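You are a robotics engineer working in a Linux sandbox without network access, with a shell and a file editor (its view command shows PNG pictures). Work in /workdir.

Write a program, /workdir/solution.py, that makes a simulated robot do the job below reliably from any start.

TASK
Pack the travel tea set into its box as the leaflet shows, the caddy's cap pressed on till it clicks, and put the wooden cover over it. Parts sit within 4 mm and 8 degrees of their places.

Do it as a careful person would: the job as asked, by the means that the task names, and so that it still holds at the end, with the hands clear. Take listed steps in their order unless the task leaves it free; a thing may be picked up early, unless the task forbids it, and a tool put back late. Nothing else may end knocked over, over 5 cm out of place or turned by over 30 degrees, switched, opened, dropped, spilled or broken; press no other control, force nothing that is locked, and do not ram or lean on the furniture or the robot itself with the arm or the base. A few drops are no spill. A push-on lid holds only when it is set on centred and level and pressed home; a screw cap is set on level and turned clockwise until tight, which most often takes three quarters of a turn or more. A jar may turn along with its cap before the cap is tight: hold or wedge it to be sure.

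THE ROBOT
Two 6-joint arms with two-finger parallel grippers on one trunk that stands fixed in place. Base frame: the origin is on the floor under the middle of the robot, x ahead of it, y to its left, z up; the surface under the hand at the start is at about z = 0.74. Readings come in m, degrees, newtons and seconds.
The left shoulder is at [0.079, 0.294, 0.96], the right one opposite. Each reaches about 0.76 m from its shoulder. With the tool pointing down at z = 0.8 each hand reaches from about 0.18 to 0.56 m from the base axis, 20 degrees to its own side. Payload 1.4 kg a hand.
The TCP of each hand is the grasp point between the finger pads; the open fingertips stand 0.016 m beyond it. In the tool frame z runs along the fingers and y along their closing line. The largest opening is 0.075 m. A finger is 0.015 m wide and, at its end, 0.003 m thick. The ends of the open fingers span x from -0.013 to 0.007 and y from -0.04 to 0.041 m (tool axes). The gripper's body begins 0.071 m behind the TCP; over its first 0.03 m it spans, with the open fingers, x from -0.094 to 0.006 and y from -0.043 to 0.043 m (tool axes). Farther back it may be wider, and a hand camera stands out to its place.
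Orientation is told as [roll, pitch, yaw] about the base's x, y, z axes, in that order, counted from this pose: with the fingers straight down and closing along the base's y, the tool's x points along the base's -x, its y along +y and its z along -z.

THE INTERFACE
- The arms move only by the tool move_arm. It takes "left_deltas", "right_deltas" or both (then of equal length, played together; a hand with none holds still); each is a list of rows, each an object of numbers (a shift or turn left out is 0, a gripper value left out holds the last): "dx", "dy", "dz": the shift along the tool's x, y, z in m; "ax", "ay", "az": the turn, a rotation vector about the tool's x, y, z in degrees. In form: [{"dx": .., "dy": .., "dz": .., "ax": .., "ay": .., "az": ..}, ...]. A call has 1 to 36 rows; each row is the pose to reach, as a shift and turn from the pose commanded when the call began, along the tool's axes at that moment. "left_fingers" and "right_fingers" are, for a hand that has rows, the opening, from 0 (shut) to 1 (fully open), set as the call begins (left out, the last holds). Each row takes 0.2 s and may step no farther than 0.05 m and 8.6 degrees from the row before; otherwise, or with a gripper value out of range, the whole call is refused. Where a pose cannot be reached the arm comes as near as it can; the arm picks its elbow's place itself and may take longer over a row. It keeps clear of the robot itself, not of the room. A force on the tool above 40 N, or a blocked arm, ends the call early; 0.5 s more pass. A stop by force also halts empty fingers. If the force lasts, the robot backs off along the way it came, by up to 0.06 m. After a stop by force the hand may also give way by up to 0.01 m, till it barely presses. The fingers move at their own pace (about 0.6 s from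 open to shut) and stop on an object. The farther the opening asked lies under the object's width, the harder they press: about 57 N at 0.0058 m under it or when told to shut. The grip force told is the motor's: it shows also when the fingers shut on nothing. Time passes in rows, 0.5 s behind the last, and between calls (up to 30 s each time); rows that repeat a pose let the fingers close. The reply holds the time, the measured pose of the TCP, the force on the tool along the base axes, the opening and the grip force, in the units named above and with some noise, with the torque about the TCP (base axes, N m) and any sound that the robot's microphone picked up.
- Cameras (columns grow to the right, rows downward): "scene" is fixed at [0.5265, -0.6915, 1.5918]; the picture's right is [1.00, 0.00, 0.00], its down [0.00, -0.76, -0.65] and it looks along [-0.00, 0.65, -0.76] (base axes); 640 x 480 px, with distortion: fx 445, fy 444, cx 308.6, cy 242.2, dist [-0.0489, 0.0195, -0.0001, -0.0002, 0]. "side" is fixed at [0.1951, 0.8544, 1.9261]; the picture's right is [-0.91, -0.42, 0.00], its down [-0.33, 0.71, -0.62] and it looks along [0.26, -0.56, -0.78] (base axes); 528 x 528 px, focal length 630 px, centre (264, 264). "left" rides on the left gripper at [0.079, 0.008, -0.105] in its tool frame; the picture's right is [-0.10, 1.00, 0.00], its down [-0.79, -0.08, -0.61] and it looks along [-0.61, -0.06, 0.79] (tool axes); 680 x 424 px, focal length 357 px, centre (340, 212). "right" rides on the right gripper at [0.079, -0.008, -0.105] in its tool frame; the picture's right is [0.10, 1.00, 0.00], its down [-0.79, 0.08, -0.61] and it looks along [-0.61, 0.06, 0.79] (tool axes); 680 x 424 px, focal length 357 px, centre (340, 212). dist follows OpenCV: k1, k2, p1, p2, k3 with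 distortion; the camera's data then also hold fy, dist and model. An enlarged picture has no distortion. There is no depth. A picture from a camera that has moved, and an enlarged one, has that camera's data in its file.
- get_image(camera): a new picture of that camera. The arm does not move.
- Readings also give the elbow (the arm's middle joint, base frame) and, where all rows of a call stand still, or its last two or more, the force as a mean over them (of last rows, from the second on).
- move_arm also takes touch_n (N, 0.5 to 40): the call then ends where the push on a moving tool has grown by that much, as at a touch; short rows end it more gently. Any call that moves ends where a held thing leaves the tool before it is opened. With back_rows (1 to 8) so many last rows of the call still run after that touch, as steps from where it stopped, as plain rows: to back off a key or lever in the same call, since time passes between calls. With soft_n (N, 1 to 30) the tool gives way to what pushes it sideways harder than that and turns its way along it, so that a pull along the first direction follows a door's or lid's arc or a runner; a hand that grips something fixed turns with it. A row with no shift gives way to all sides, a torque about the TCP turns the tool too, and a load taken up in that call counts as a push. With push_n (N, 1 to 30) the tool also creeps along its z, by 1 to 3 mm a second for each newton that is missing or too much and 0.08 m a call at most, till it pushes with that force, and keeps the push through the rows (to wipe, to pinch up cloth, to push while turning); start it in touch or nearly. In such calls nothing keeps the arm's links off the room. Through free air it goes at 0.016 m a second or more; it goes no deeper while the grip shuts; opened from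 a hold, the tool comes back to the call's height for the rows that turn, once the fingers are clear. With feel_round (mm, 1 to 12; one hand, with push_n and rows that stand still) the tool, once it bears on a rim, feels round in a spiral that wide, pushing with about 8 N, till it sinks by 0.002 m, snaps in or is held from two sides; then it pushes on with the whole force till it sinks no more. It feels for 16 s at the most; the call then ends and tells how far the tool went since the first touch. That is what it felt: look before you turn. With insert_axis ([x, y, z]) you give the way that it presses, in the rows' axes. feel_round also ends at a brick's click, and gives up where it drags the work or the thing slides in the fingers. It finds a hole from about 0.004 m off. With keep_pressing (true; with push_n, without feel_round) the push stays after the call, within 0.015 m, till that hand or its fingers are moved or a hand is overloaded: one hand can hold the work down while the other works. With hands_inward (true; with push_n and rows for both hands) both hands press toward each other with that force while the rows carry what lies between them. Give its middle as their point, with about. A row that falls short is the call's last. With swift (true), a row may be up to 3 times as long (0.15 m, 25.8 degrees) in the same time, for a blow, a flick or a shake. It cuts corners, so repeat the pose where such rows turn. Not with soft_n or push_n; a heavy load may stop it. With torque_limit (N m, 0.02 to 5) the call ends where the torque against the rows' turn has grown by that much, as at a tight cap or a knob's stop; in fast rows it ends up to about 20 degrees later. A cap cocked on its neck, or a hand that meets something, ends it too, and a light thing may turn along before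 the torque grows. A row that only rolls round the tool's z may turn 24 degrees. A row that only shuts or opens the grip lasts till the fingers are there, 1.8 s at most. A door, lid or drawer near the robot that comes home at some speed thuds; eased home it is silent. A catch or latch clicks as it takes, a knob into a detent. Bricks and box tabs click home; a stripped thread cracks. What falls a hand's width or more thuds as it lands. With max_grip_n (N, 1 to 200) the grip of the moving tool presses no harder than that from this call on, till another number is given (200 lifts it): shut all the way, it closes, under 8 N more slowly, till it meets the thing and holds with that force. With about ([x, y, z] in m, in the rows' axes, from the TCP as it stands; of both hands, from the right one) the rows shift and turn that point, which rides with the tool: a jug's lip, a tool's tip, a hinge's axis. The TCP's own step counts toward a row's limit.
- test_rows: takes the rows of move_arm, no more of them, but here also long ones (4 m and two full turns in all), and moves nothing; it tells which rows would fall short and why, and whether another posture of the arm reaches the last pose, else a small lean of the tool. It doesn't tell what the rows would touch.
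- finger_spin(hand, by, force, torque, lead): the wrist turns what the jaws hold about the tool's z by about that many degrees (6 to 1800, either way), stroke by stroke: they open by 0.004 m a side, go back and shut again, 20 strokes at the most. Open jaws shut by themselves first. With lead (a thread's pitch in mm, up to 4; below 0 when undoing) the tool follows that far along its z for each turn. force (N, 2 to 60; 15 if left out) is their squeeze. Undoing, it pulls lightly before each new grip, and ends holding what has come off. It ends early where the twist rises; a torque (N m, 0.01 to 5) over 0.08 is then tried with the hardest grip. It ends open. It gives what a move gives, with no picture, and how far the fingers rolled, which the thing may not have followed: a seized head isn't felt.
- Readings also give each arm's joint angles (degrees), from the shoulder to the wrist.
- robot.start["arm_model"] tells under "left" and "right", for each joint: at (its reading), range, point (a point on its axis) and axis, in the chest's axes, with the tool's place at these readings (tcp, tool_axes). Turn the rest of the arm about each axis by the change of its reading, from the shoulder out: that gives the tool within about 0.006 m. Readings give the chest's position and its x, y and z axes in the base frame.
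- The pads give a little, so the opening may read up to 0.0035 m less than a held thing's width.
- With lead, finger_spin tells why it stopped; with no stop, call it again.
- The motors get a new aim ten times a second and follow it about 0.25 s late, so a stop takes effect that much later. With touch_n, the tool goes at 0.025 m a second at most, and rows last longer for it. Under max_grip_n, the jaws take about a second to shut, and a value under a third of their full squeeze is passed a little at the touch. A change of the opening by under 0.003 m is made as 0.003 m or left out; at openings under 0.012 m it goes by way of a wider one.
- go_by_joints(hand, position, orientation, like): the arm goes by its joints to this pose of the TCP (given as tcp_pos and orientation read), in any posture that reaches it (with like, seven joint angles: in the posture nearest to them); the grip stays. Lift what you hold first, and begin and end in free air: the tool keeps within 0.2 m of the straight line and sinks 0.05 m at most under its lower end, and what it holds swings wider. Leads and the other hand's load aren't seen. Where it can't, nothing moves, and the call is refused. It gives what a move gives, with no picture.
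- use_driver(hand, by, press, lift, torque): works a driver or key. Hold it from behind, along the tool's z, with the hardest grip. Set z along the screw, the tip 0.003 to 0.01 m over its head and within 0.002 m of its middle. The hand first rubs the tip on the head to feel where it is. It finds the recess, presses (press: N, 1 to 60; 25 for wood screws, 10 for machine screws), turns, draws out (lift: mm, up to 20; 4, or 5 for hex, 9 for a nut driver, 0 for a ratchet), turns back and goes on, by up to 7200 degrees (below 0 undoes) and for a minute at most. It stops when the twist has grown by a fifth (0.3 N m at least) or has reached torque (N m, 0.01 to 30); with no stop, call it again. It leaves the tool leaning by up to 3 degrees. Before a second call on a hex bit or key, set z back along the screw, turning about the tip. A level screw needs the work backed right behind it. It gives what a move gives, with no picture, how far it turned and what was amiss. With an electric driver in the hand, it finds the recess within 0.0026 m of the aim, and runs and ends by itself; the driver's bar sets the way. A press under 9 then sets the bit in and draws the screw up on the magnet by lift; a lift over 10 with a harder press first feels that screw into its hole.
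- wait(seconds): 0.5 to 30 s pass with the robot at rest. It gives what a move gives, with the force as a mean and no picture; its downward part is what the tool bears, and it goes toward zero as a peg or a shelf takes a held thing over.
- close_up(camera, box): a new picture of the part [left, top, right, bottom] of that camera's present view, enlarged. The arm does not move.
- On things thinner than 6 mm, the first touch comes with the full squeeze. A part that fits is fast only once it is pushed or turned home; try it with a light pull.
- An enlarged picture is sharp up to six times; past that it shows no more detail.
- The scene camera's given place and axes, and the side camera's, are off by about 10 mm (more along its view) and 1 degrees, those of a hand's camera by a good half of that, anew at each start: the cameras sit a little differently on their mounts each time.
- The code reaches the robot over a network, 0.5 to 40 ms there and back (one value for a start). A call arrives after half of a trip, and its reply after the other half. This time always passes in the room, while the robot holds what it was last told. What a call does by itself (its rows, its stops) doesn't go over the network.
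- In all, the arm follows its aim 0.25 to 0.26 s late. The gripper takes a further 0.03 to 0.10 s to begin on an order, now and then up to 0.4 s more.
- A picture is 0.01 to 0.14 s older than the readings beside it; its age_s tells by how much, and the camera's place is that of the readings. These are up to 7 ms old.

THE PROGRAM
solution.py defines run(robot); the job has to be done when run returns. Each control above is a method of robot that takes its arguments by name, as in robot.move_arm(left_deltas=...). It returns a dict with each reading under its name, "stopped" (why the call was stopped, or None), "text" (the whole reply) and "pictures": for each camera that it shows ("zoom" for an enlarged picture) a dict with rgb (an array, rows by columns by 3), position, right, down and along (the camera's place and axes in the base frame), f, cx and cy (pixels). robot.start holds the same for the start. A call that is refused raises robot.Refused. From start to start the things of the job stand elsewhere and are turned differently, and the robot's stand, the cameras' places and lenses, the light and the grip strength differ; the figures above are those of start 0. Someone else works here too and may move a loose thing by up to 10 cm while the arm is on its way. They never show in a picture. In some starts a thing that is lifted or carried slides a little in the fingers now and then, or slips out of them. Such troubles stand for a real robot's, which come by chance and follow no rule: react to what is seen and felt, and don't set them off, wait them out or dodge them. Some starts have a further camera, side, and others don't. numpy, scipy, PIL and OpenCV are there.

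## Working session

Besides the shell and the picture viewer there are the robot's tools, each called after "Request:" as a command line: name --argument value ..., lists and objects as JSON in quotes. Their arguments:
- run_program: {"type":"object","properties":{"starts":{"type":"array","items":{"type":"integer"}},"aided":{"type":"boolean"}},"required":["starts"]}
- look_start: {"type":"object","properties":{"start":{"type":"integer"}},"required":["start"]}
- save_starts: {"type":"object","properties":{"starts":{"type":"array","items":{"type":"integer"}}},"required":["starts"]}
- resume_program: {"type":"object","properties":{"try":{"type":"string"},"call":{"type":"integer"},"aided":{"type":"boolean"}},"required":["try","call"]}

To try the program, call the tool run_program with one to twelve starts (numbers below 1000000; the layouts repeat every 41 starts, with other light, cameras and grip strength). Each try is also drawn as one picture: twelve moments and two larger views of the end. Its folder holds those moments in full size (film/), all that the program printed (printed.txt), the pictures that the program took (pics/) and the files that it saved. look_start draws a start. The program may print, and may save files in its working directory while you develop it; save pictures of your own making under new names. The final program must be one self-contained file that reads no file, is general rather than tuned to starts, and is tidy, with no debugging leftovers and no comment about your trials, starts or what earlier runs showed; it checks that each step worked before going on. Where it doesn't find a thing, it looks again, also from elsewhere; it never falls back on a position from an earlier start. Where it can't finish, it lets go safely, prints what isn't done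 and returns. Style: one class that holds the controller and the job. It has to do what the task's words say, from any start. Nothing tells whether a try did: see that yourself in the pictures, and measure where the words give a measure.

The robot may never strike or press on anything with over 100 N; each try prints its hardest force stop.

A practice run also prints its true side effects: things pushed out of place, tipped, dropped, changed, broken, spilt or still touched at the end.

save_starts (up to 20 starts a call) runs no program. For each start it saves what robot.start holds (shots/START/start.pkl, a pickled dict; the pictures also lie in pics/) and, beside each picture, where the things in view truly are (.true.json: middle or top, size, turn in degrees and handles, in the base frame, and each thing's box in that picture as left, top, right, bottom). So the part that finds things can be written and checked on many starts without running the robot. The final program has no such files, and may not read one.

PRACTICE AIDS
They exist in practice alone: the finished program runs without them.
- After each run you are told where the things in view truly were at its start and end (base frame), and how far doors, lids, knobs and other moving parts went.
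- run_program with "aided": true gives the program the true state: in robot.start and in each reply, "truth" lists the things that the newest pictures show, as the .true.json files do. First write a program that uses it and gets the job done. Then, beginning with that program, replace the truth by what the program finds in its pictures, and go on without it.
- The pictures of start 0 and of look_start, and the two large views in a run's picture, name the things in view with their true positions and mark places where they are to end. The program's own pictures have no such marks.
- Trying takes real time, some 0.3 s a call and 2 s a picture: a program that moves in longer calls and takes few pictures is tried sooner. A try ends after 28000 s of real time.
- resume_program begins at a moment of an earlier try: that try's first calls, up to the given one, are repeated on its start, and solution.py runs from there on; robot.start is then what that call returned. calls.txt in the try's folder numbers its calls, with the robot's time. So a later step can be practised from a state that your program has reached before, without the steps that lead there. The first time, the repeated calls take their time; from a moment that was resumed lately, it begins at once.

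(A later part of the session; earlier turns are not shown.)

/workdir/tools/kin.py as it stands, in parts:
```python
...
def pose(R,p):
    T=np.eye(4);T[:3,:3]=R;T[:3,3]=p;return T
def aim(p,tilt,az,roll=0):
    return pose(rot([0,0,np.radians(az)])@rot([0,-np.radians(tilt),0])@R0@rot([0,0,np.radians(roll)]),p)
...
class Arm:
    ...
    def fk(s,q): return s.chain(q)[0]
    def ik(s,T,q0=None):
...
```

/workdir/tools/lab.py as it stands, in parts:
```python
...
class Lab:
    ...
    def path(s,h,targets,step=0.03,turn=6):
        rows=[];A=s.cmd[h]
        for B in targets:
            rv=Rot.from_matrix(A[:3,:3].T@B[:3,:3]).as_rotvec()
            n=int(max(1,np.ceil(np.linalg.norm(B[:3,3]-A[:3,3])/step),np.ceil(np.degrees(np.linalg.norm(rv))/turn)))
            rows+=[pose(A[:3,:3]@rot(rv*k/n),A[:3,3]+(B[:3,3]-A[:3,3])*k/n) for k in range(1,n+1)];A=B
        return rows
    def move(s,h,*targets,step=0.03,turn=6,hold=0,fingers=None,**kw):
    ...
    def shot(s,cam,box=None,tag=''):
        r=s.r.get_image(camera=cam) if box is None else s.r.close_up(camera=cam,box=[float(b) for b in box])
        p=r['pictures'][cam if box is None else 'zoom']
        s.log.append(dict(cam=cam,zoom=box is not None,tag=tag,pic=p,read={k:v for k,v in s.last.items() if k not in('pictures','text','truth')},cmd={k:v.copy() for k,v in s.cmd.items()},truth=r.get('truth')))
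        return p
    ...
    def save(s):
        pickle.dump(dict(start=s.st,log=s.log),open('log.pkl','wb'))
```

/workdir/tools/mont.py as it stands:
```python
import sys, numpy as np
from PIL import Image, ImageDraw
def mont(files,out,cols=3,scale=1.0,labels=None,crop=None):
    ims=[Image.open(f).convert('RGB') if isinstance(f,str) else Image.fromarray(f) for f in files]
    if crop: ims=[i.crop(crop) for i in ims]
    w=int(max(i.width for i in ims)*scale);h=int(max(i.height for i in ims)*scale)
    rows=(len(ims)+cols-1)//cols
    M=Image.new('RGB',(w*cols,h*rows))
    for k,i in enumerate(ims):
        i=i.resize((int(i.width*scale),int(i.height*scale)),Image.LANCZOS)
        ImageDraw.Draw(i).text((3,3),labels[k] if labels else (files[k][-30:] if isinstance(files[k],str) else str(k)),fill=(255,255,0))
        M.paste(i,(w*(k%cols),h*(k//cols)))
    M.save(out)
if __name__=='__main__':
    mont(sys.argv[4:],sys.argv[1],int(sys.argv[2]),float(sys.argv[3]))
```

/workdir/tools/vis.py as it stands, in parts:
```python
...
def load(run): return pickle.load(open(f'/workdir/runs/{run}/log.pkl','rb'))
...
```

```bash
cd /workdir && cat > tools/p2.py <<'E'
def look(L,h,P,d,elev,az,size=None,tag=''):
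    T=aim([0,0,0],52-elev,az); al=T[:3,:3]@np.array([-0.5,0,0.866]); cam=np.array(P)-d*al
    T[:3,3]=cam-T[:3,:3]@np.array([0.079,0,-0.105])
    q,e=L.arm[h].ik(T)
    print(tag,np.round(T[:3,3],3),np.round(cam,3),round(e,4),np.round(np.degrees(q)))
    if e>1e-3:return
    up=lambda T:pose(T[:3,:3],[T[0,3],T[1,3],max(T[2,3],0.9)])
    L.move(h,up(L.cmd[h]),up(T),T); p=L.shot(h,tag=tag)
    if size:
        w=356*size/d/2; L.shot(h,[340-w*1.6,max(0,155-w),340+w*1.6,155+w],tag)
def run(robot):
    L=Lab(robot); g=lambda n,i=0:np.array(L.truth[n][i]['centre']); box=g('tea set box')
    L.move('left',aim([0.3,0.4,0.95],20,0)); L.move('right',aim([0.3,-0.4,0.95],20,0))
    rec=[]
    for h,sg in (('left',1),('right',-1)):
        for a in (0,-sg*40): look(L,h,box,0.3,45,a,None,'cal')
    L.move('left',aim([0.3,0.4,0.95],20,0)); L.move('right',aim([0.3,-0.4,0.95],20,0))
    cups=sorted([np.array(t['centre']) for t in L.truth['green china cup']],key=lambda c:c[0])
    for h,n,P,az in [('left','cup',cups[0],0),('left','lid',g('green bowl lid'),28),('left','jug',g('brown sharing jug'),0),('right','caddy',g('red tea caddy'),0),('right','cap',g('gold caddy cap'),0),('right','bowl',g('green brewing bowl'),0),('right','tongs',g('bamboo cup tongs'),0)]:
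        look(L,h,P,0.24,17,az,0.16 if n=='tongs' else 0.11,n)
        look(L,h,P,0.22,60,az,0.16 if n=='tongs' else 0.11,n)
    L.move('left',aim([0.3,0.4,0.95],20,0))
    c=g('wooden box cover')
    look(L,'right',c+[0,0,0.045],0.3,10,15,0.12,'handle')
    look(L,'right',c+[0,0,0.045],0.3,35,35,0.12,'handle')
    look(L,'right',box+[-0.04,-0.03,0.01],0.22,70,0,0.14,'cradle')
    # the two grippers look at each other
    L.move('right',aim([0.38,-0.12,0.93],45,70))
    for az in (0,-90):
        L.move('left',aim([0.38,0.12,0.92],0,az)); L.shot('right',tag='grip')
    L.move('right',aim([0.3,-0.4,0.95],20,0))
    A=L.arm['left'];T=aim([0.52,0.0,0.86],35,-35);L.move('left',aim([0.45,0.0,0.9],35,-35),T);q0,_=A.ik(T)
    seq=[0.3*k for k in range(1,9)]+[2.4-0.2*k for k in range(1,19)]+[-1.2+0.2*k for k in range(1,15)]+[0,1.6,-1,0.5,-1.5,0,1,2]
    for s in seq:
        q=q0+np.radians(s)*np.array([1,1,1,-1,1,1]); r=L.move('left',A.fk(q))
        rec.append((q,r['left_joint angles'],r['left_tcp_pos'],r['left_orientation'],r['left_force']))
    pickle.dump(rec,open('rec.pkl','wb'))
    L.save()
E
cat tools/kin.py tools/lab.py tools/p2.py > solution.py
```

```text
(no output)
```

Request:
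run_program --starts '[12,23]' --aided true

```text
start 12: the program ran to its end; ended at 107 s after 98 calls; force stops 0; side effects: none; picture: runs/006_start12/film.png
truly, at the start (base frame, m): tea set box middle [0.514, -0.01, 0.756], turned -90.0 degrees; green brewing bowl middle [0.556, -0.405, 0.769], turned 0.0 degrees; green bowl lid middle [0.556, 0.295, 0.758], turned 0.0 degrees; brown sharing jug middle [0.552, 0.387, 0.775], turned -90.0 degrees; green china cup middle [0.552, 0.203, 0.76], turned 0.0 degrees; green china cup middle [0.462, 0.385, 0.76], turned 0.0 degrees; green china cup middle [0.46, 0.295, 0.76], turned 0.0 degrees; green china cup middle [0.462, 0.205, 0.76], turned 0.0 degrees; red tea caddy middle [0.55, -0.223, 0.774], turned 0.0 degrees; bamboo cup tongs middle [0.465, -0.315, 0.752], turned -86.0 degrees; wooden box cover middle [0.723, -0.023, 0.801], turned -89.0 degrees; gold caddy cap middle [0.552, -0.31, 0.752], turned 0.0 degrees; cream tea tray middle [0.52, 0.295, 0.747], turned -90.0 degrees; cream tea tray middle [0.52, -0.315, 0.747], turned -90.0 degrees
truly, at the end (base frame, m): tea set box middle [0.514, -0.01, 0.756], turned -90.0 degrees; green brewing bowl middle [0.556, -0.405, 0.769], turned 0.0 degrees; green bowl lid middle [0.556, 0.295, 0.758], turned 0.0 degrees; brown sharing jug middle [0.552, 0.387, 0.775], turned -90.0 degrees; green china cup middle [0.552, 0.203, 0.76], turned 0.0 degrees; green china cup middle [0.462, 0.385, 0.76], turned 0.0 degrees; green china cup middle [0.46, 0.295, 0.76], turned 0.0 degrees; green china cup middle [0.462, 0.205, 0.76], turned 0.0 degrees; red tea caddy middle [0.55, -0.223, 0.774], turned 0.0 degrees; bamboo cup tongs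 middle [0.465, -0.315, 0.752], turned -86.0 degrees; wooden box cover middle [0.723, -0.023, 0.801], turned -89.0 degrees; gold caddy cap middle [0.552, -0.31, 0.752], turned 0.0 degrees; cream tea tray middle [0.52, 0.295, 0.747], turned -90.0 degrees; cream tea tray middle [0.52, -0.315, 0.747], turned -90.0 degrees; striped towel middle [0.534, -0.581, 0.755], its own corners [[0.664, -0.546, 0.741], [0.413, -0.479, 0.741], [0.416, -0.686, 0.741], [0.668, -0.673, 0.744]], 34% lying open
cal [ 0.425 -0.01   0.901] [ 0.333 -0.01   0.996] 0.0 [39. 57. 38. 80. 94. 38.]
cal [0.446 0.047 0.901] [0.376 0.106 0.996] 0.0 [34. 50. 50. 73. 89. -6.]
cal [ 0.425 -0.01   0.901] [ 0.333 -0.01   0.996] 0.0 [37. 51. 48. 75. 94. 37.]
cal [ 0.446 -0.067  0.901] [ 0.376 -0.126  0.996] 0.0 [32. 47. 56. 70. 89. -8.]
cup [0.367 0.295 0.821] [0.242 0.295 0.861] 0.0 [  1.   2. 147.  -5.  91.   1.]
cup [0.441 0.295 0.849] [0.378 0.295 0.964] 0.0 [ 1. 47. 70. 71. 90.  1.]
lid [0.474 0.252 0.819] [0.364 0.193 0.859] 0.0 [ 12.  26. 115.  11. 112.  34.]
lid [0.539 0.286 0.847] [0.483 0.256 0.962] 0.0401 [-2. 82.  2. 88. 86. 26.]
jug [0.459 0.387 0.836] [0.334 0.387 0.876] 0.0 [-14.  19. 121.   5.  82. -12.]
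jug [0.533 0.387 0.864] [0.47  0.387 0.979] 0.0517 [-9. 79.  6. 88. 91. -9.]
caddy [ 0.457 -0.223  0.835] [ 0.332 -0.223  0.875] 0.0 [ 13.  19. 122.   5.  97.  11.]
caddy [ 0.531 -0.223  0.863] [ 0.468 -0.223  0.978] 0.0533 [ 8. 80.  3. 88. 89.  8.]
cap [ 0.459 -0.31   0.813] [ 0.334 -0.31   0.853] 0.0 [ -2.  21. 126.  -2.  89.  -1.]
cap [ 0.533 -0.31   0.841] [ 0.47  -0.31   0.956] 0.042 [-1. 83.  2. 88. 90. -1.]
bowl [ 0.463 -0.405  0.83 ] [ 0.338 -0.405  0.87 ] 0.0 [-17.  22. 119.   5.  80. -14.]
bowl [ 0.537 -0.405  0.858] [ 0.474 -0.405  0.973] 0.0848 [-11.  72.  21.  84.  92. -11.]
tongs [ 0.372 -0.315  0.813] [ 0.247 -0.315  0.853] 0.0 [ -3.   5. 147.  -7.  88.  -3.]
tongs [ 0.446 -0.315  0.841] [ 0.383 -0.315  0.956] 0.0 [-2. 49. 69. 70. 90. -2.]
handle [ 0.572 -0.063  0.914] [ 0.447 -0.097  0.939] 0.0 [26. 40. 73. 25. 98.  8.]
handle [ 0.63  -0.088  0.973] [ 0.543 -0.149  1.051] 0.0828 [ 20.  62.  20.  75.  86. -14.]
cradle [ 0.471 -0.04   0.857] [ 0.428 -0.04   0.981] 0.1061 [27. 71. 26. 86. 82. 27.]

start 23: the program ran to its end; ended at 105 s after 98 calls; force stops 0; side effects: none; picture: runs/006_start23/film.png
truly, at the start (base frame, m): tea set box middle [0.51, -0.01, 0.756], turned -90.0 degrees; green brewing bowl middle [0.556, -0.405, 0.769], turned 0.0 degrees; green bowl lid middle [0.554, 0.309, 0.758], turned -1.0 degrees; brown sharing jug middle [0.551, 0.401, 0.775], turned -91.0 degrees; green china cup middle [0.549, 0.217, 0.76], turned -1.0 degrees; green china cup middle [0.461, 0.4, 0.76], turned -1.0 degrees; green china cup middle [0.458, 0.31, 0.76], turned -1.0 degrees; green china cup middle [0.459, 0.22, 0.76], turned -1.0 degrees; red tea caddy middle [0.55, -0.223, 0.774], turned 0.0 degrees; bamboo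 cup tongs middle [0.465, -0.315, 0.752], turned -86.0 degrees; wooden box cover middle [0.749, -0.015, 0.801], turned -86.0 degrees; gold caddy cap middle [0.552, -0.31, 0.752], turned 0.0 degrees; cream tea tray middle [0.518, 0.309, 0.747], turned -91.0 degrees; cream tea tray middle [0.52, -0.315, 0.747], turned -90.0 degrees; striped towel middle [0.534, -0.581, 0.755], its own corners [[0.664, -0.546, 0.741], [0.413, -0.479, 0.741], [0.416, -0.686, 0.741], [0.668, -0.673, 0.744]], 34% lying open
truly, at the end (base frame, m): tea set box middle [0.51, -0.01, 0.756], turned -90.0 degrees; green brewing bowl middle [0.556, -0.405, 0.769], turned 0.0 degrees; green bowl lid middle [0.554, 0.309, 0.758], turned -1.0 degrees; brown sharing jug middle [0.551, 0.401, 0.775], turned -91.0 degrees; green china cup middle [0.549, 0.217, 0.76], turned -1.0 degrees; green china cup middle [0.461, 0.4, 0.76], turned -1.0 degrees; green china cup middle [0.458, 0.31, 0.76], turned -1.0 degrees; green china cup middle [0.459, 0.22, 0.76], turned -1.0 degrees; red tea caddy middle [0.55, -0.223, 0.774], turned 0.0 degrees; bamboo cup tongs middle [0.465, -0.315, 0.752], turned -86.0 degrees; wooden box cover middle [0.749, -0.015, 0.801], turned -86.0 degrees; gold caddy cap middle [0.552, -0.31, 0.752], turned 0.0 degrees; cream tea tray middle [0.518, 0.309, 0.747], turned -91.0 degrees; cream tea tray middle [0.52, -0.315, 0.747], turned -90.0 degrees; striped towel middle [0.534, -0.581, 0.755], its own corners [[0.664, -0.546, 0.741], [0.413, -0.479, 0.741], [0.416, -0.686, 0.741], [0.668, -0.673, 0.744]], 34% lying open
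cal [ 0.421 -0.01   0.901] [ 0.329 -0.01   0.996] 0.0 [39. 55. 41. 79. 94. 39.]
cal [0.442 0.047 0.901] [0.372 0.106 0.996] 0.0 [34. 49. 52. 72. 89. -6.]
cal [ 0.421 -0.01   0.901] [ 0.329 -0.01   0.996] 0.0 [37. 50. 50. 74. 94. 37.]
cal [ 0.442 -0.067  0.901] [ 0.372 -0.126  0.996] 0.0 [32. 46. 58. 69. 89. -8.]
cup [0.365 0.31  0.821] [0.24  0.31  0.861] 0.0 [ -2.   2. 148.  -5.  89.  -2.]
cup [0.439 0.31  0.849] [0.376 0.31  0.964] 0.0 [-1. 47. 71. 70. 90. -1.]
lid [0.472 0.266 0.819] [0.362 0.207 0.859] 0.0 [ 10.  25. 117.   9. 111.  32.]
lid [0.537 0.3   0.847] [0.481 0.27  0.962] 0.0582 [-3. 70. 28. 85. 87. 25.]
jug [0.458 0.401 0.836] [0.333 0.401 0.876] 0.0 [-17.  20. 120.   6.  81. -14.]
jug [0.532 0.401 0.864] [0.469 0.401 0.979] 0.0966 [-11.  72.  19.  86.  92. -11.]
caddy [ 0.457 -0.223  0.835] [ 0.332 -0.223  0.875] 0.0 [ 13.  19. 122.   5.  97.  11.]
caddy [ 0.531 -0.223  0.863] [ 0.468 -0.223  0.978] 0.0865 [ 8. 70. 23. 85. 89.  8.]
cap [ 0.459 -0.31   0.813] [ 0.334 -0.31   0.853] 0.0 [ -2.  21. 126.  -2.  89.  -1.]
cap [ 0.533 -0.31   0.841] [ 0.47  -0.31   0.956] 0.0317 [-1. 79. 10. 88. 90. -1.]
bowl [ 0.463 -0.405  0.83 ] [ 0.338 -0.405  0.87 ] 0.0 [-17.  22. 119.   5.  80. -14.]
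bowl [ 0.537 -0.405  0.858] [ 0.474 -0.405  0.973] 0.0539 [-11.  79.   7.  88.  92. -11.]
tongs [ 0.372 -0.315  0.813] [ 0.247 -0.315  0.853] 0.0 [ -3.   5. 147.  -7.  88.  -3.]
tongs [ 0.446 -0.315  0.841] [ 0.383 -0.315  0.956] 0.0 [-2. 49. 69. 70. 90. -2.]
handle [ 0.598 -0.055  0.914] [ 0.473 -0.089  0.939] 0.0 [26. 47. 61. 31. 97.  8.]
handle [ 0.656 -0.08   0.973] [ 0.569 -0.141  1.051] 0.1016 [ 20.  63.  19.  72.  86. -14.]
cradle [ 0.467 -0.04   0.857] [ 0.424 -0.04   0.981] 0.1274 [27. 74. 19. 87. 82. 27.]
```

```bash
cd /workdir; python3 - <<'E'
import sys; sys.path.insert(0,'tools')
from vis import *
from mont import mont
D=load('006_start23')
E=[e for e in D['log'] if e['zoom'] or e['tag']=='grip']
mont([e['pic']['rgb'][::-1,::-1].copy() for e in E],'view/m.png',3,labels=[e['tag'] for e in E])
for run in ['006_start12','006_start23']:
  rec=pickle.load(open(f'runs/{run}/rec.pkl','rb'))
  for q,j,p,o,f in rec: print(np.round(np.degrees(q-rec[0][0])[0]+0.3,1),np.round(np.array(j)[J]-np.degrees(q),1),p,f)
E
```

```text
0.3 [ 0.  -0.9  0.7 -0.5  0.  -0.2] [0.5182, -0.0016, 0.8608] [-4.9, 3.2, 1.6]
0.6 [-0.3 -0.9  0.4 -0.2 -0.3 -0.4] [0.5178, -0.0018, 0.858] [1.3, 0.0, 0.4]
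0.9 [-0.1 -0.9 -0.   0.2 -0.3 -0.5] [0.5148, -0.004, 0.855] [-0.1, 2.2, 1.7]
1.2 [-0.3 -0.9 -0.3  0.4 -0.6 -0.3] [0.5138, -0.0055, 0.8527] [1.2, 0.8, 1.5]
1.5 [-0.2 -0.8 -0.3  0.5 -0.4 -0.2] [0.5112, -0.007, 0.848] [-2.5, 3.0, 2.1]
1.8 [-0.3 -1.   0.1 -0.  -0.6 -0.3] [0.5095, -0.0081, 0.8446] [-0.1, 0.0, 2.3]
2.1 [-0.2 -1.  -0.2  0.1 -0.5 -0.2] [0.5081, -0.0101, 0.8414] [1.4, 0.0, 2.0]
2.4 [-0.2 -0.8 -0.1 -0.  -0.1 -0.2] [0.5056, -0.0103, 0.8349] [-6.0, 3.7, 0.0]
2.2 [ 0.  -0.6  0.2 -0.   0.1 -0.1] [0.5055, -0.0097, 0.835] [-3.6, 2.5, -0.3]
2.0 [ 0.2 -0.4  0.2  0.1  0.3  0.2] [0.5053, -0.0095, 0.8356] [-7.6, 5.4, -0.3]
1.8 [ 0.2 -0.3  0.3 -0.   0.3  0. ] [0.5068, -0.008, 0.8364] [-1.3, 0.4, -0.6]
1.6 [ 0.3 -0.1  0.2  0.1  0.5  0.1] [0.5075, -0.0075, 0.8378] [-3.8, 2.3, -0.7]
1.4 [ 0.1  0.1 -0.   0.1  0.1  0.1] [0.5095, -0.0064, 0.8397] [-1.6, 0.2, -1.0]
1.2 [ 0.3  0.3  0.2 -0.1  0.4  0.3] [0.5098, -0.0061, 0.8398] [-0.5, -1.0, -1.3]
1.0 [ 0.4  0.5  0.4 -0.   0.5  0.4] [0.5095, -0.005, 0.8398] [-0.7, 0.6, -1.0]
0.8 [ 0.2  0.6  0.6 -0.3  0.3  0.2] [0.5109, -0.0031, 0.8402] [-0.6, -1.6, -0.9]
0.6 [ 0.4  0.8  0.5 -0.1  0.5  0.3] [0.512, -0.0027, 0.8418] [-1.0, -0.7, -2.3]
0.4 [ 0.2  0.9 -0.1  0.2  0.4  0.1] [0.5147, -0.0013, 0.8457] [4.5, -3.4, -2.2]
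0.2 [0.2 1.1 0.1 0.1 0.4 0.3] [0.5159, -0.0001, 0.8464] [0.9, -1.2, -1.8]
-0.0 [ 0.2  0.8  0.3 -0.2  0.4  0.1] [0.5172, 0.0002, 0.8509] [3.4, -2.8, -2.3]
-0.2 [ 0.3  1.   0.5 -0.3  0.5  0.2] [0.5179, 0.0014, 0.851] [-0.3, 0.3, -1.7]
-0.4 [0.3 1.1 0.1 0.1 0.6 0.3] [0.5193, 0.002, 0.8537] [0.2, -0.5, -2.0]
-0.6 [ 0.3  0.9  0.3 -0.1  0.5  0.2] [0.5207, 0.0031, 0.8574] [2.3, -1.2, -1.4]
-0.8 [0.3 1.  0.3 0.1 0.6 0.2] [0.5219, 0.0045, 0.8599] [0.1, 0.0, -2.1]
-1.0 [ 0.2  0.8  0.5 -0.2  0.1  0.2] [0.5233, 0.0049, 0.8636] [1.8, -2.5, -1.6]
-1.2 [ 0.2  0.9  0.5 -0.1  0.2  0.2] [0.5239, 0.0063, 0.8649] [-0.7, 0.3, -2.4]
-1.0 [ 0.   0.7  0.3 -0.   0.   0.1] [0.5236, 0.0059, 0.8647] [4.4, -3.5, 0.2]
-0.8 [ 0.   0.5  0.1  0.2  0.  -0.1] [0.5234, 0.0047, 0.8649] [4.8, -3.5, 0.3]
-0.6 [-0.1  0.3  0.3 -0.  -0.2 -0.3] [0.5227, 0.0043, 0.863] [3.5, -2.6, -0.2]
-0.4 [-0.2  0.1  0.1  0.1 -0.4 -0.5] [0.5223, 0.0033, 0.8629] [3.7, -1.7, 0.8]
-0.2 [-0.2  0.  -0.1  0.3 -0.4 -0.2] [0.5208, 0.0019, 0.8624] [-2.2, 1.8, -0.9]
-0.0 [-0.3 -0.2 -0.1  0.3 -0.5 -0.3] [0.5204, 0.001, 0.8618] [3.2, -1.3, 0.8]
0.2 [-0.3 -0.4 -0.   0.1 -0.6 -0.4] [0.5198, 0.0002, 0.8602] [2.1, 0.0, 1.3]
0.4 [-0.2 -0.5 -0.1  0.4 -0.3 -0.3] [0.5178, -0.0009, 0.8595] [-1.9, 1.6, 0.5]
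0.6 [-0.3 -0.7 -0.2  0.3 -0.4 -0.4] [0.5177, -0.0023, 0.8587] [1.7, -0.9, 1.0]
0.8 [-0.3 -0.9  0.4 -0.  -0.5 -0.4] [0.5153, -0.0026, 0.8547] [0.6, 0.6, 1.4]
1.0 [-0.2 -1.   0.2  0.1 -0.2 -0.3] [0.5146, -0.004, 0.8541] [0.9, 0.9, 1.4]
1.2 [-0.1 -1.1  0.2 -0.2 -0.3 -0.4] [0.5138, -0.0058, 0.8526] [-0.6, 0.5, 1.8]
1.4 [-0.1 -1.   0.1 -0.  -0.2 -0.3] [0.512, -0.0065, 0.8492] [3.0, -0.3, 2.6]
1.6 [-0.2 -1.1  0.4 -0.2 -0.3 -0.4] [0.5109, -0.007, 0.847] [0.2, 0.3, 2.1]
-0.0 [ 0.3  0.3  1.1 -0.4  0.2  0.2] [0.5148, -0.0004, 0.8518] [-2.7, 0.6, -2.4]
1.6 [-0.3 -1.1 -0.2  0.1 -0.3 -0.4] [0.5126, -0.0073, 0.8495] [5.1, -2.6, 0.7]
-1.0 [0.2 1.1 0.4 0.1 0.1 0.3] [0.5224, 0.0056, 0.8612] [-2.2, 0.8, -4.0]
0.5 [-0.3 -0.3 -0.6  0.5 -0.2 -0.2] [0.5195, -0.0014, 0.8582] [4.4, -1.9, 1.3]
-1.5 [0.2 1.3 0.1 0.4 0.4 0. ] [0.5255, 0.0082, 0.867] [-0.4, 0.6, -2.5]
-0.0 [-0.4 -0.1 -0.6  0.3 -0.3 -0.4] [0.5234, 0.0017, 0.8633] [3.3, -1.7, 1.3]
1.0 [-0.2 -0.7 -0.3  0.2 -0.5 -0.3] [0.5159, -0.005, 0.8542] [0.0, 1.7, 2.3]
2.0 [-0.2 -0.8 -0.5  0.5 -0.3 -0.5] [0.509, -0.0093, 0.8428] [0.3, 1.0, 2.9]
0.3 [ 0.  -0.6 -0.2  0.  -0.1 -0.1] [0.5197, -0.0023, 0.8622] [-3.4, 1.8, -0.1]
0.6 [-0.2 -0.7 -0.4  0.1  0.  -0.1] [0.5197, -0.0026, 0.8601] [-2.8, 2.0, 1.4]
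0.9 [-0.2 -1.   0.  -0.1 -0.2 -0.2] [0.5168, -0.0036, 0.8568] [0.9, 0.6, 1.3]
1.2 [-0.2 -0.7 -0.3  0.1 -0.2 -0.5] [0.5147, -0.0055, 0.8516] [3.2, -1.4, 1.4]
1.5 [-0.4 -0.8 -0.1  0.1 -0.5 -0.3] [0.5125, -0.0055, 0.8471] [0.8, -0.5, 2.1]
1.8 [-0.3 -0.7 -0.2  0.1 -0.2 -0.1] [0.5101, -0.0076, 0.8428] [-1.7, 1.7, -0.1]
2.1 [-0.3 -0.6 -0.5  0.3 -0.3 -0.4] [0.5086, -0.0089, 0.8396] [-2.0, 1.6, 2.1]
2.4 [-0.3 -0.6 -0.5  0.3 -0.2 -0.3] [0.507, -0.0095, 0.8355] [-1.3, 1.4, 1.5]
2.2 [-0.2 -0.4 -0.3  0.  -0.1 -0.1] [0.5073, -0.0095, 0.8358] [0.3, -0.5, -0.1]
2.0 [-0.1 -0.2 -0.1  0.   0.1  0. ] [0.5074, -0.008, 0.835] [-5.6, 4.0, 0.0]
1.8 [ 0.  -0.1  0.1 -0.1  0.2  0.1] [0.5075, -0.0076, 0.8354] [-0.6, 0.4, 0.2]
1.6 [ 0.2  0.1  0.3 -0.2  0.4  0.2] [0.5076, -0.0064, 0.8355] [-1.9, 1.9, -2.0]
1.4 [0.2 0.3 0.1 0.  0.  0.1] [0.5087, -0.0068, 0.8379] [0.3, -0.5, -1.1]
1.2 [ 0.1  0.5  0.2 -0.1  0.1  0.1] [0.5096, -0.0047, 0.8378] [-1.9, 1.0, -1.3]
1.0 [ 0.2  0.6  0.  -0.1  0.2  0.2] [0.5119, -0.005, 0.841] [8.6, -6.1, -0.2]
0.8 [ 0.2  0.8  0.2 -0.2  0.3  0.4] [0.5122, -0.0035, 0.8408] [-0.2, 0.1, -2.8]
0.6 [ 0.1  1.   0.3 -0.3  0.1  0.2] [0.5131, -0.0025, 0.841] [1.2, 0.1, -2.4]
0.4 [ 0.2  1.1  0.4 -0.2  0.2  0.3] [0.5131, -0.0013, 0.842] [-0.6, -0.3, -1.7]
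0.2 [0.3 1.1 0.  0.1 0.3 0.4] [0.5149, -0.001, 0.8463] [-1.0, -0.5, -1.9]
-0.0 [ 0.2  1.1  0.2 -0.2  0.1  0.3] [0.5165, -0.0003, 0.8487] [0.2, -0.4, -0.9]
-0.2 [0.3 1.2 0.1 0.  0.2 0.3] [0.5173, 0.0006, 0.8501] [-0.8, 0.2, -3.2]
-0.4 [ 0.2  1.1  0.2 -0.1  0.3  0.5] [0.5191, 0.0017, 0.8533] [-0.8, 0.8, -2.3]
-0.6 [ 0.1  0.9  0.3 -0.2  0.1  0.3] [0.5211, 0.003, 0.8583] [1.6, -2.2, -1.6]
-0.8 [ 0.2  1.1  0.3 -0.2  0.3  0.4] [0.5218, 0.0038, 0.8594] [-2.9, 1.4, -2.9]
-1.0 [0.3 1.2 0.  0.1 0.4 0.4] [0.5233, 0.0046, 0.8619] [-1.0, -0.9, -2.3]
-1.2 [0.2 1.  0.2 0.  0.2 0.2] [0.5244, 0.0052, 0.8655] [0.3, 0.5, -1.6]
-1.0 [0.2 0.8 0.  0.1 0.1 0.1] [0.5238, 0.0041, 0.8659] [6.5, -4.5, -2.0]
-0.8 [ 0.1  0.6 -0.1  0.1 -0.1 -0.1] [0.5235, 0.0034, 0.8652] [6.6, -2.7, 0.4]
-0.6 [0.  0.5 0.  0.1 0.  0. ] [0.523, 0.0036, 0.8634] [0.1, -0.1, -0.2]
-0.4 [-0.2  0.3  0.   0.  -0.2 -0.2] [0.5228, 0.0038, 0.8625] [3.5, -1.9, 0.1]
-0.2 [-0.3  0.   0.   0.2 -0.4 -0.4] [0.5218, 0.0032, 0.8621] [3.0, -2.0, -0.9]
-0.0 [-0.4 -0.1 -0.2  0.3 -0.5 -0.5] [0.5211, 0.0023, 0.8617] [3.8, -2.2, 0.3]
0.2 [-0.4 -0.3 -0.3  0.1 -0.4 -0.3] [0.521, 0.0009, 0.8609] [2.3, -0.6, 0.6]
0.4 [-0.3 -0.5 -0.3  0.2 -0.3 -0.4] [0.5196, -0.0011, 0.8601] [1.9, -1.8, 1.3]
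0.6 [-0.4 -0.6 -0.5  0.2 -0.4 -0.6] [0.5197, -0.002, 0.8598] [1.1, -0.2, 2.2]
0.8 [-0.4 -0.6 -0.6  0.4 -0.6 -0.2] [0.5177, -0.0033, 0.8575] [0.1, 0.8, 1.7]
1.0 [-0.4 -0.8  0.1 -0.1 -0.7 -0.3] [0.5155, -0.0035, 0.8537] [1.5, 0.2, 2.9]
1.2 [-0.4 -0.8 -0.1  0.2 -0.4 -0.3] [0.5143, -0.0039, 0.8514] [-2.4, 1.9, 0.5]
1.4 [-0.3 -0.7 -0.3  0.3 -0.5 -0.4] [0.5129, -0.0057, 0.8483] [2.0, -0.4, 1.7]
1.6 [-0.2 -0.8 -0.2  0.2 -0.1 -0.3] [0.5117, -0.0065, 0.8465] [0.4, 0.9, 1.4]
-0.0 [ 0.3  0.6 -0.1  0.3  0.3  0.3] [0.5172, -0.0007, 0.8538] [-4.8, 1.9, -2.7]
1.6 [-0.4 -0.9 -0.4  0.  -0.1 -0.3] [0.5139, -0.0057, 0.848] [5.3, -1.9, 2.1]
-1.0 [ 0.2  1.   1.  -0.6  0.5  0.2] [0.522, 0.0062, 0.859] [-1.1, -0.5, -3.1]
0.5 [-0.5 -0.4 -0.3  0.1 -0.3 -0.3] [0.5202, -0.0, 0.8581] [3.4, -0.6, 2.0]
-1.5 [ 0.3  1.   0.7 -0.5  0.5  0.3] [0.5258, 0.0076, 0.867] [0.6, -1.0, -3.6]
-0.0 [-0.3 -0.5  0.2 -0.6  0.  -0.1] [0.523, 0.0012, 0.8636] [-2.3, 2.8, 0.2]
1.0 [-0.2 -0.9 -0.2  0.1  0.  -0.2] [0.516, -0.0042, 0.8554] [2.8, -1.8, 1.3]
2.0 [-0.3 -0.8 -0.1  0.1 -0.3 -0.3] [0.5085, -0.008, 0.8405] [1.5, -0.5, 1.7]
```

View /workdir/view/m.png

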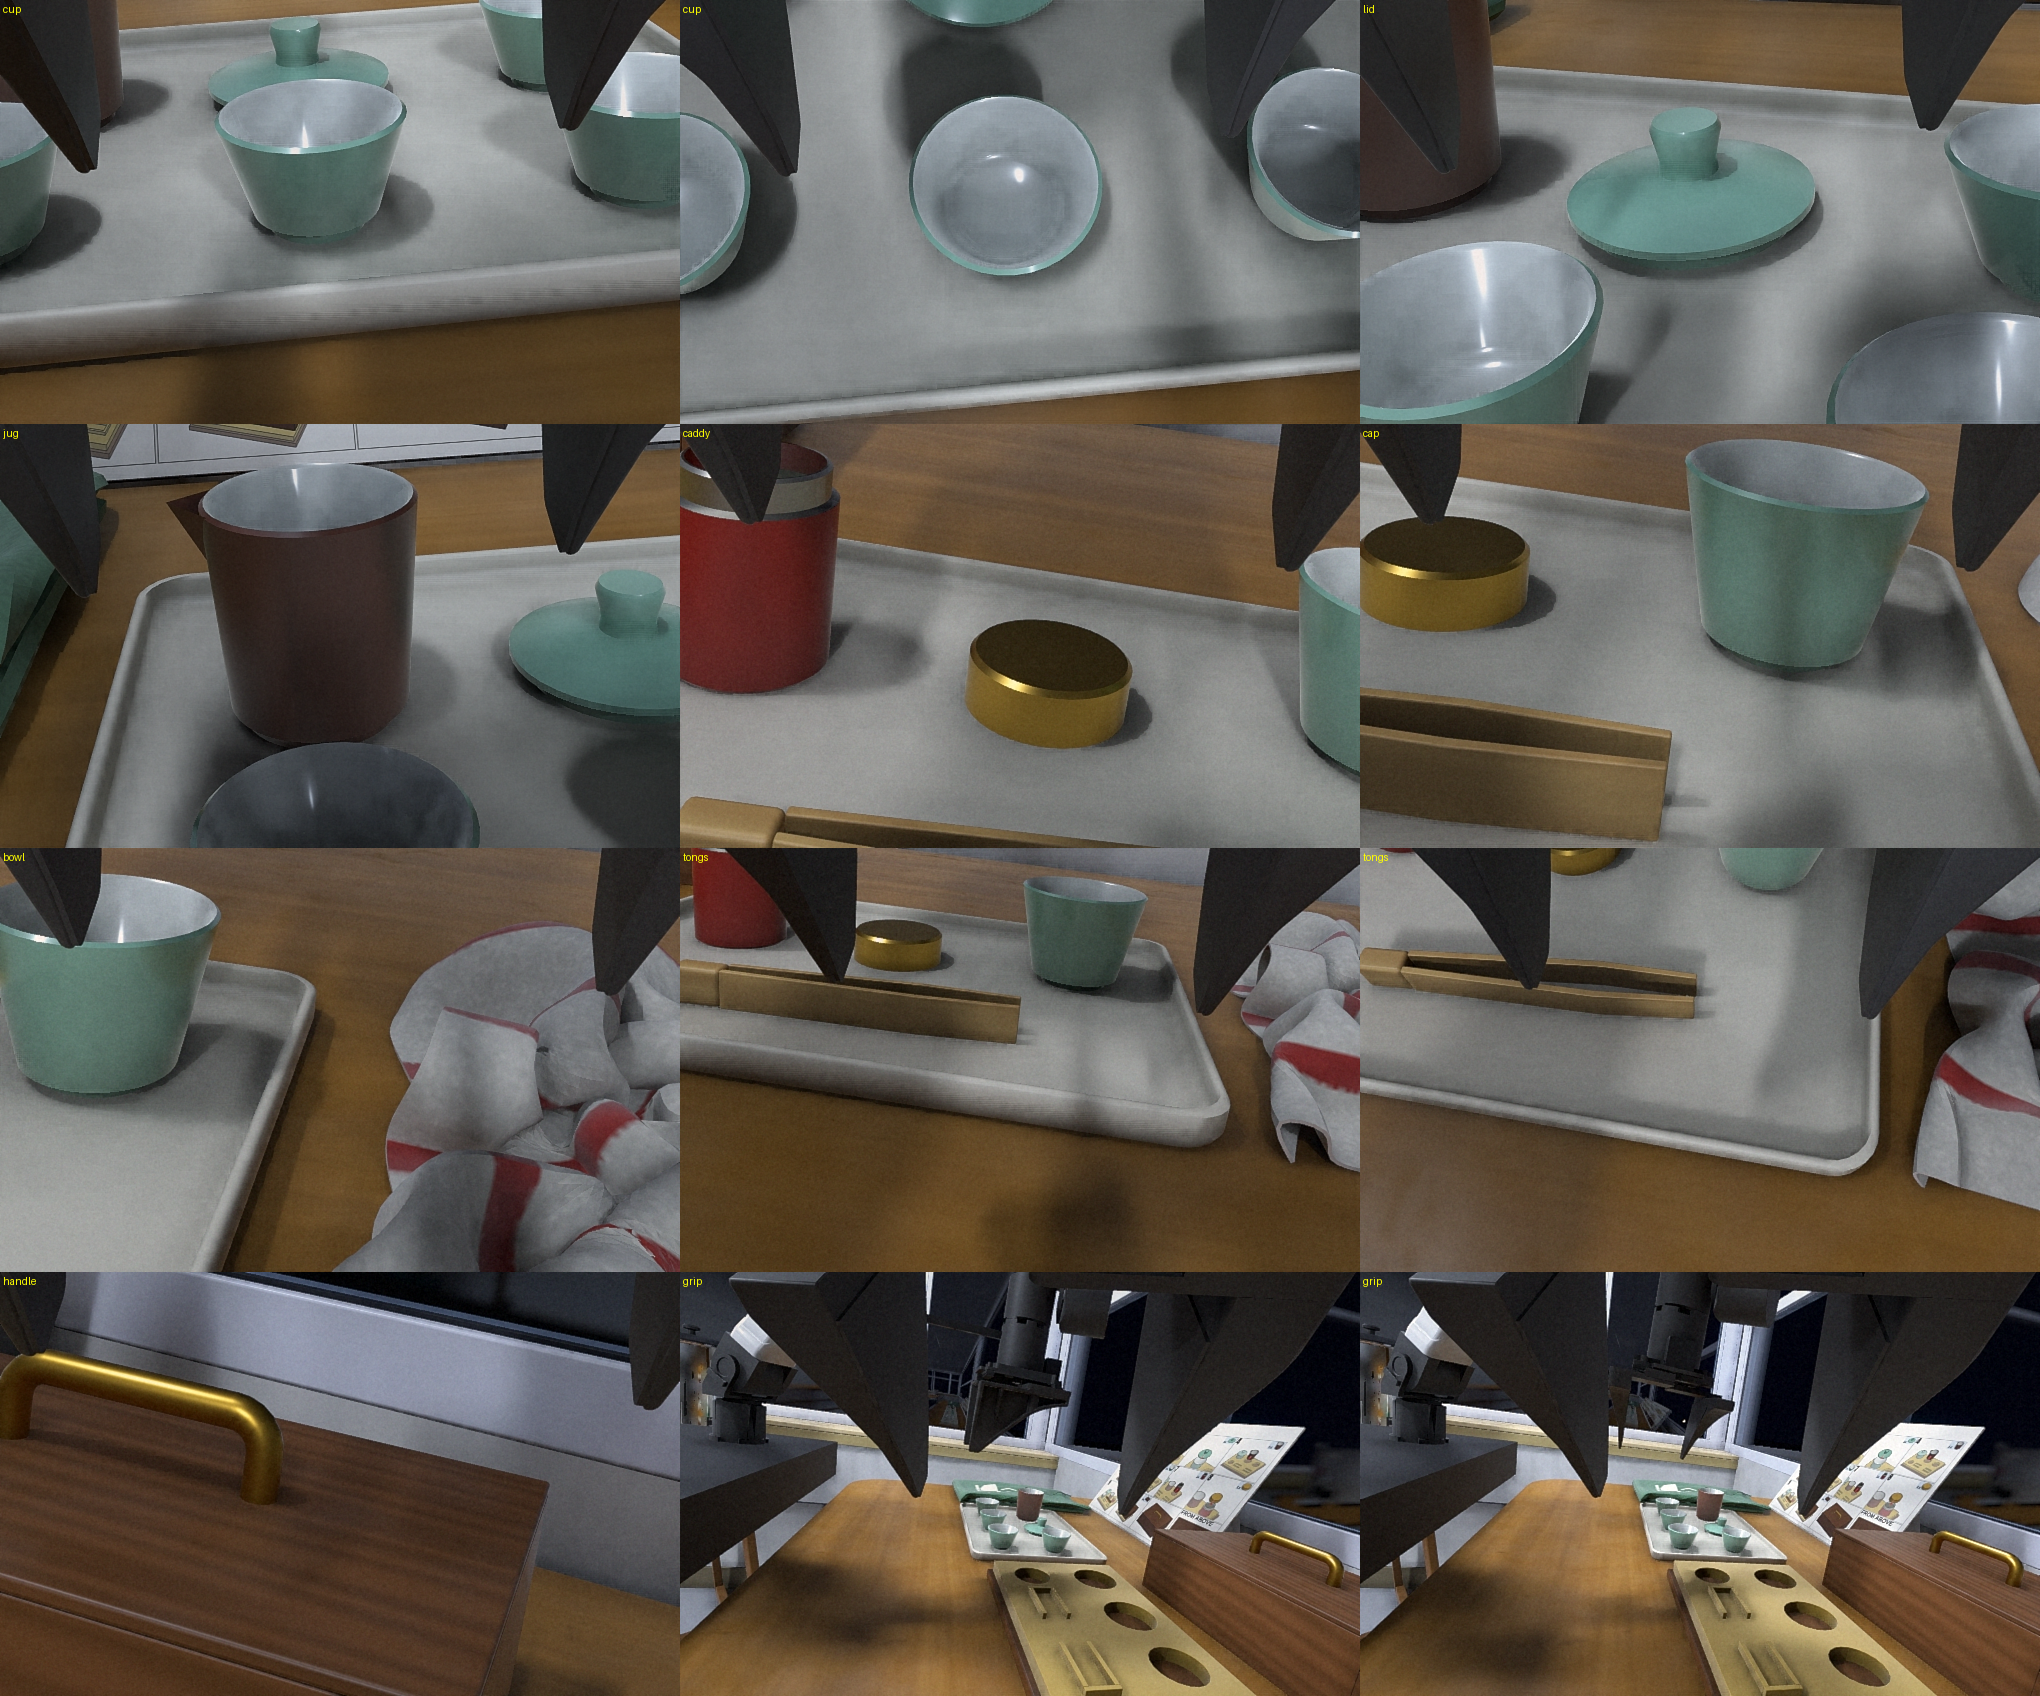

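```bash
cd /workdir && python3 - <<'E'
import sys; sys.path.insert(0,'tools')
from vis import *
for run in ['006_start12','006_start23']:
  D=load(run)
  for e in D['log']:
    if not e['zoom']:
        h=e['cam'];print(h,e['tag'],e['read'][h+'_tcp_pos'],e['cmd'][h][:3,3],e['read'][h+'_orientation'],e['read']['stopped'])
E
```

```text
left cal [0.4234, -0.0078, 0.902] [ 0.4247 -0.01    0.901 ] [0.2, -7.1, -0.1] None
left cal [0.4444, 0.0475, 0.8952] [0.4456 0.0474 0.901 ] [0.3, -6.2, -40.0] None
right cal [0.3999, -0.09, 0.9134] [ 0.4247 -0.01    0.901 ] [0.2, -9.9, 0.1] None
right cal [0.4204, -0.1442, 0.9086] [ 0.4456 -0.0674  0.901 ] [-1.7, -8.6, 40.1] None
left cup [0.3699, 0.2943, 0.8241] [0.3674 0.295  0.8207] [-0.2, -35.5, 0.0] None
left cup [0.4435, 0.2946, 0.8561] [0.4412 0.295  0.849 ] [0.2, 7.1, 0.0] None
left lid [0.4755, 0.2503, 0.8243] [0.4743 0.2515 0.8187] [-0.5, -35.2, 27.9] None
left jug [0.4612, 0.3872, 0.8405] [0.4594 0.387  0.8357] [0.1, -35.3, 0.2] None
right caddy [0.4365, -0.3009, 0.8499] [ 0.4574 -0.223   0.8347] [0.3, -37.9, 0.1] None
right cap [0.4397, -0.3895, 0.8296] [ 0.4594 -0.31    0.8127] [-0.2, -38.3, -0.1] None
right bowl [0.4427, -0.4842, 0.8473] [ 0.4634 -0.405   0.8297] [-0.5, -38.0, 0.0] None
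right tongs [0.3525, -0.3931, 0.8242] [ 0.3724 -0.315   0.8127] [-0.2, -38.2, 0.3] None
right tongs [0.4261, -0.3936, 0.8577] [ 0.4462 -0.315   0.841 ] [0.2, 4.3, 0.2] None
right handle [0.546, -0.1416, 0.9324] [ 0.572  -0.0635  0.9135] [-0.9, -44.6, 15.9] None
right grip [0.3552, -0.1963, 0.937] [ 0.38 -0.12  0.93] [-3.6, -45.6, 72.3] None
right grip [0.3551, -0.1963, 0.9369] [ 0.38 -0.12  0.93] [-3.6, -45.6, 72.3] None
left cal [0.4232, -0.0091, 0.9049] [ 0.4207 -0.01    0.901 ] [0.0, -7.6, -0.2] None
left cal [0.4401, 0.0472, 0.8951] [0.4416 0.0474 0.901 ] [0.3, -6.2, -40.0] None
right cal [0.396, -0.0925, 0.9164] [ 0.4207 -0.01    0.901 ] [-0.1, -9.8, -0.4] None
right cal [0.4183, -0.1442, 0.9084] [ 0.4416 -0.0674  0.901 ] [-1.7, -8.5, 40.2] None
left cup [0.3676, 0.3113, 0.824] [0.3654 0.31   0.8207] [0.0, -35.3, -0.2] None
left cup [0.4419, 0.3114, 0.8552] [0.4392 0.31   0.849 ] [-0.2, 7.3, 0.0] None
left lid [0.4738, 0.2663, 0.8229] [0.4723 0.2655 0.8187] [-0.3, -35.5, 28.1] None
left jug [0.4603, 0.4006, 0.8411] [0.4584 0.401  0.8357] [0.3, -35.5, -0.1] None
right caddy [0.4379, -0.3019, 0.8504] [ 0.4574 -0.223   0.8347] [0.0, -38.1, 0.2] None
right cap [0.4421, -0.3889, 0.8303] [ 0.4594 -0.31    0.8127] [-0.5, -38.1, 0.2] None
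right bowl [0.4426, -0.4854, 0.8475] [ 0.4634 -0.405   0.8297] [-0.6, -38.0, 0.2] None
right tongs [0.354, -0.3938, 0.8244] [ 0.3724 -0.315   0.8127] [-0.1, -38.1, 0.1] None
right tongs [0.4264, -0.3941, 0.8581] [ 0.4462 -0.315   0.841 ] [0.1, 4.6, 0.2] None
right handle [0.5733, -0.1348, 0.9353] [ 0.598  -0.0555  0.9135] [-0.8, -44.6, 15.7] None
right grip [0.3575, -0.1963, 0.9381] [ 0.38 -0.12  0.93] [-3.8, -45.5, 72.4] None
right grip [0.3574, -0.1965, 0.938] [ 0.38 -0.12  0.93] [-3.8, -45.5, 72.4] None
```

```bash
cd /workdir && python3 - <<'E'
import sys; sys.path.insert(0,'tools')
from vis import *
from mont import mont
D=load('006_start12')
E=[e for e in D['log'] if e['zoom']]
def br(a): return (255*(a/255.)**0.6).astype(np.uint8)
D2=load('006_start23');E2=[e for e in D2['log'] if e['zoom']]
ims=[br(E[0]['pic']['rgb'][::-1,::-1])[0:270,160:460],br(E[2]['pic']['rgb'][::-1,::-1])[30:300,180:480],br(E[3]['pic']['rgb'][::-1,::-1])[40:340,140:440],
br(E2[4]['pic']['rgb'][::-1,::-1])[0:290,0:300],br(E2[5]['pic']['rgb'][::-1,::-1])[0:280,300:600],br(E2[4]['pic']['rgb'][::-1,::-1])[150:350,230:530]]
mont([i.copy() for i in ims],'view/m.png',3,2.2)
E
```

```text
(no output)
```

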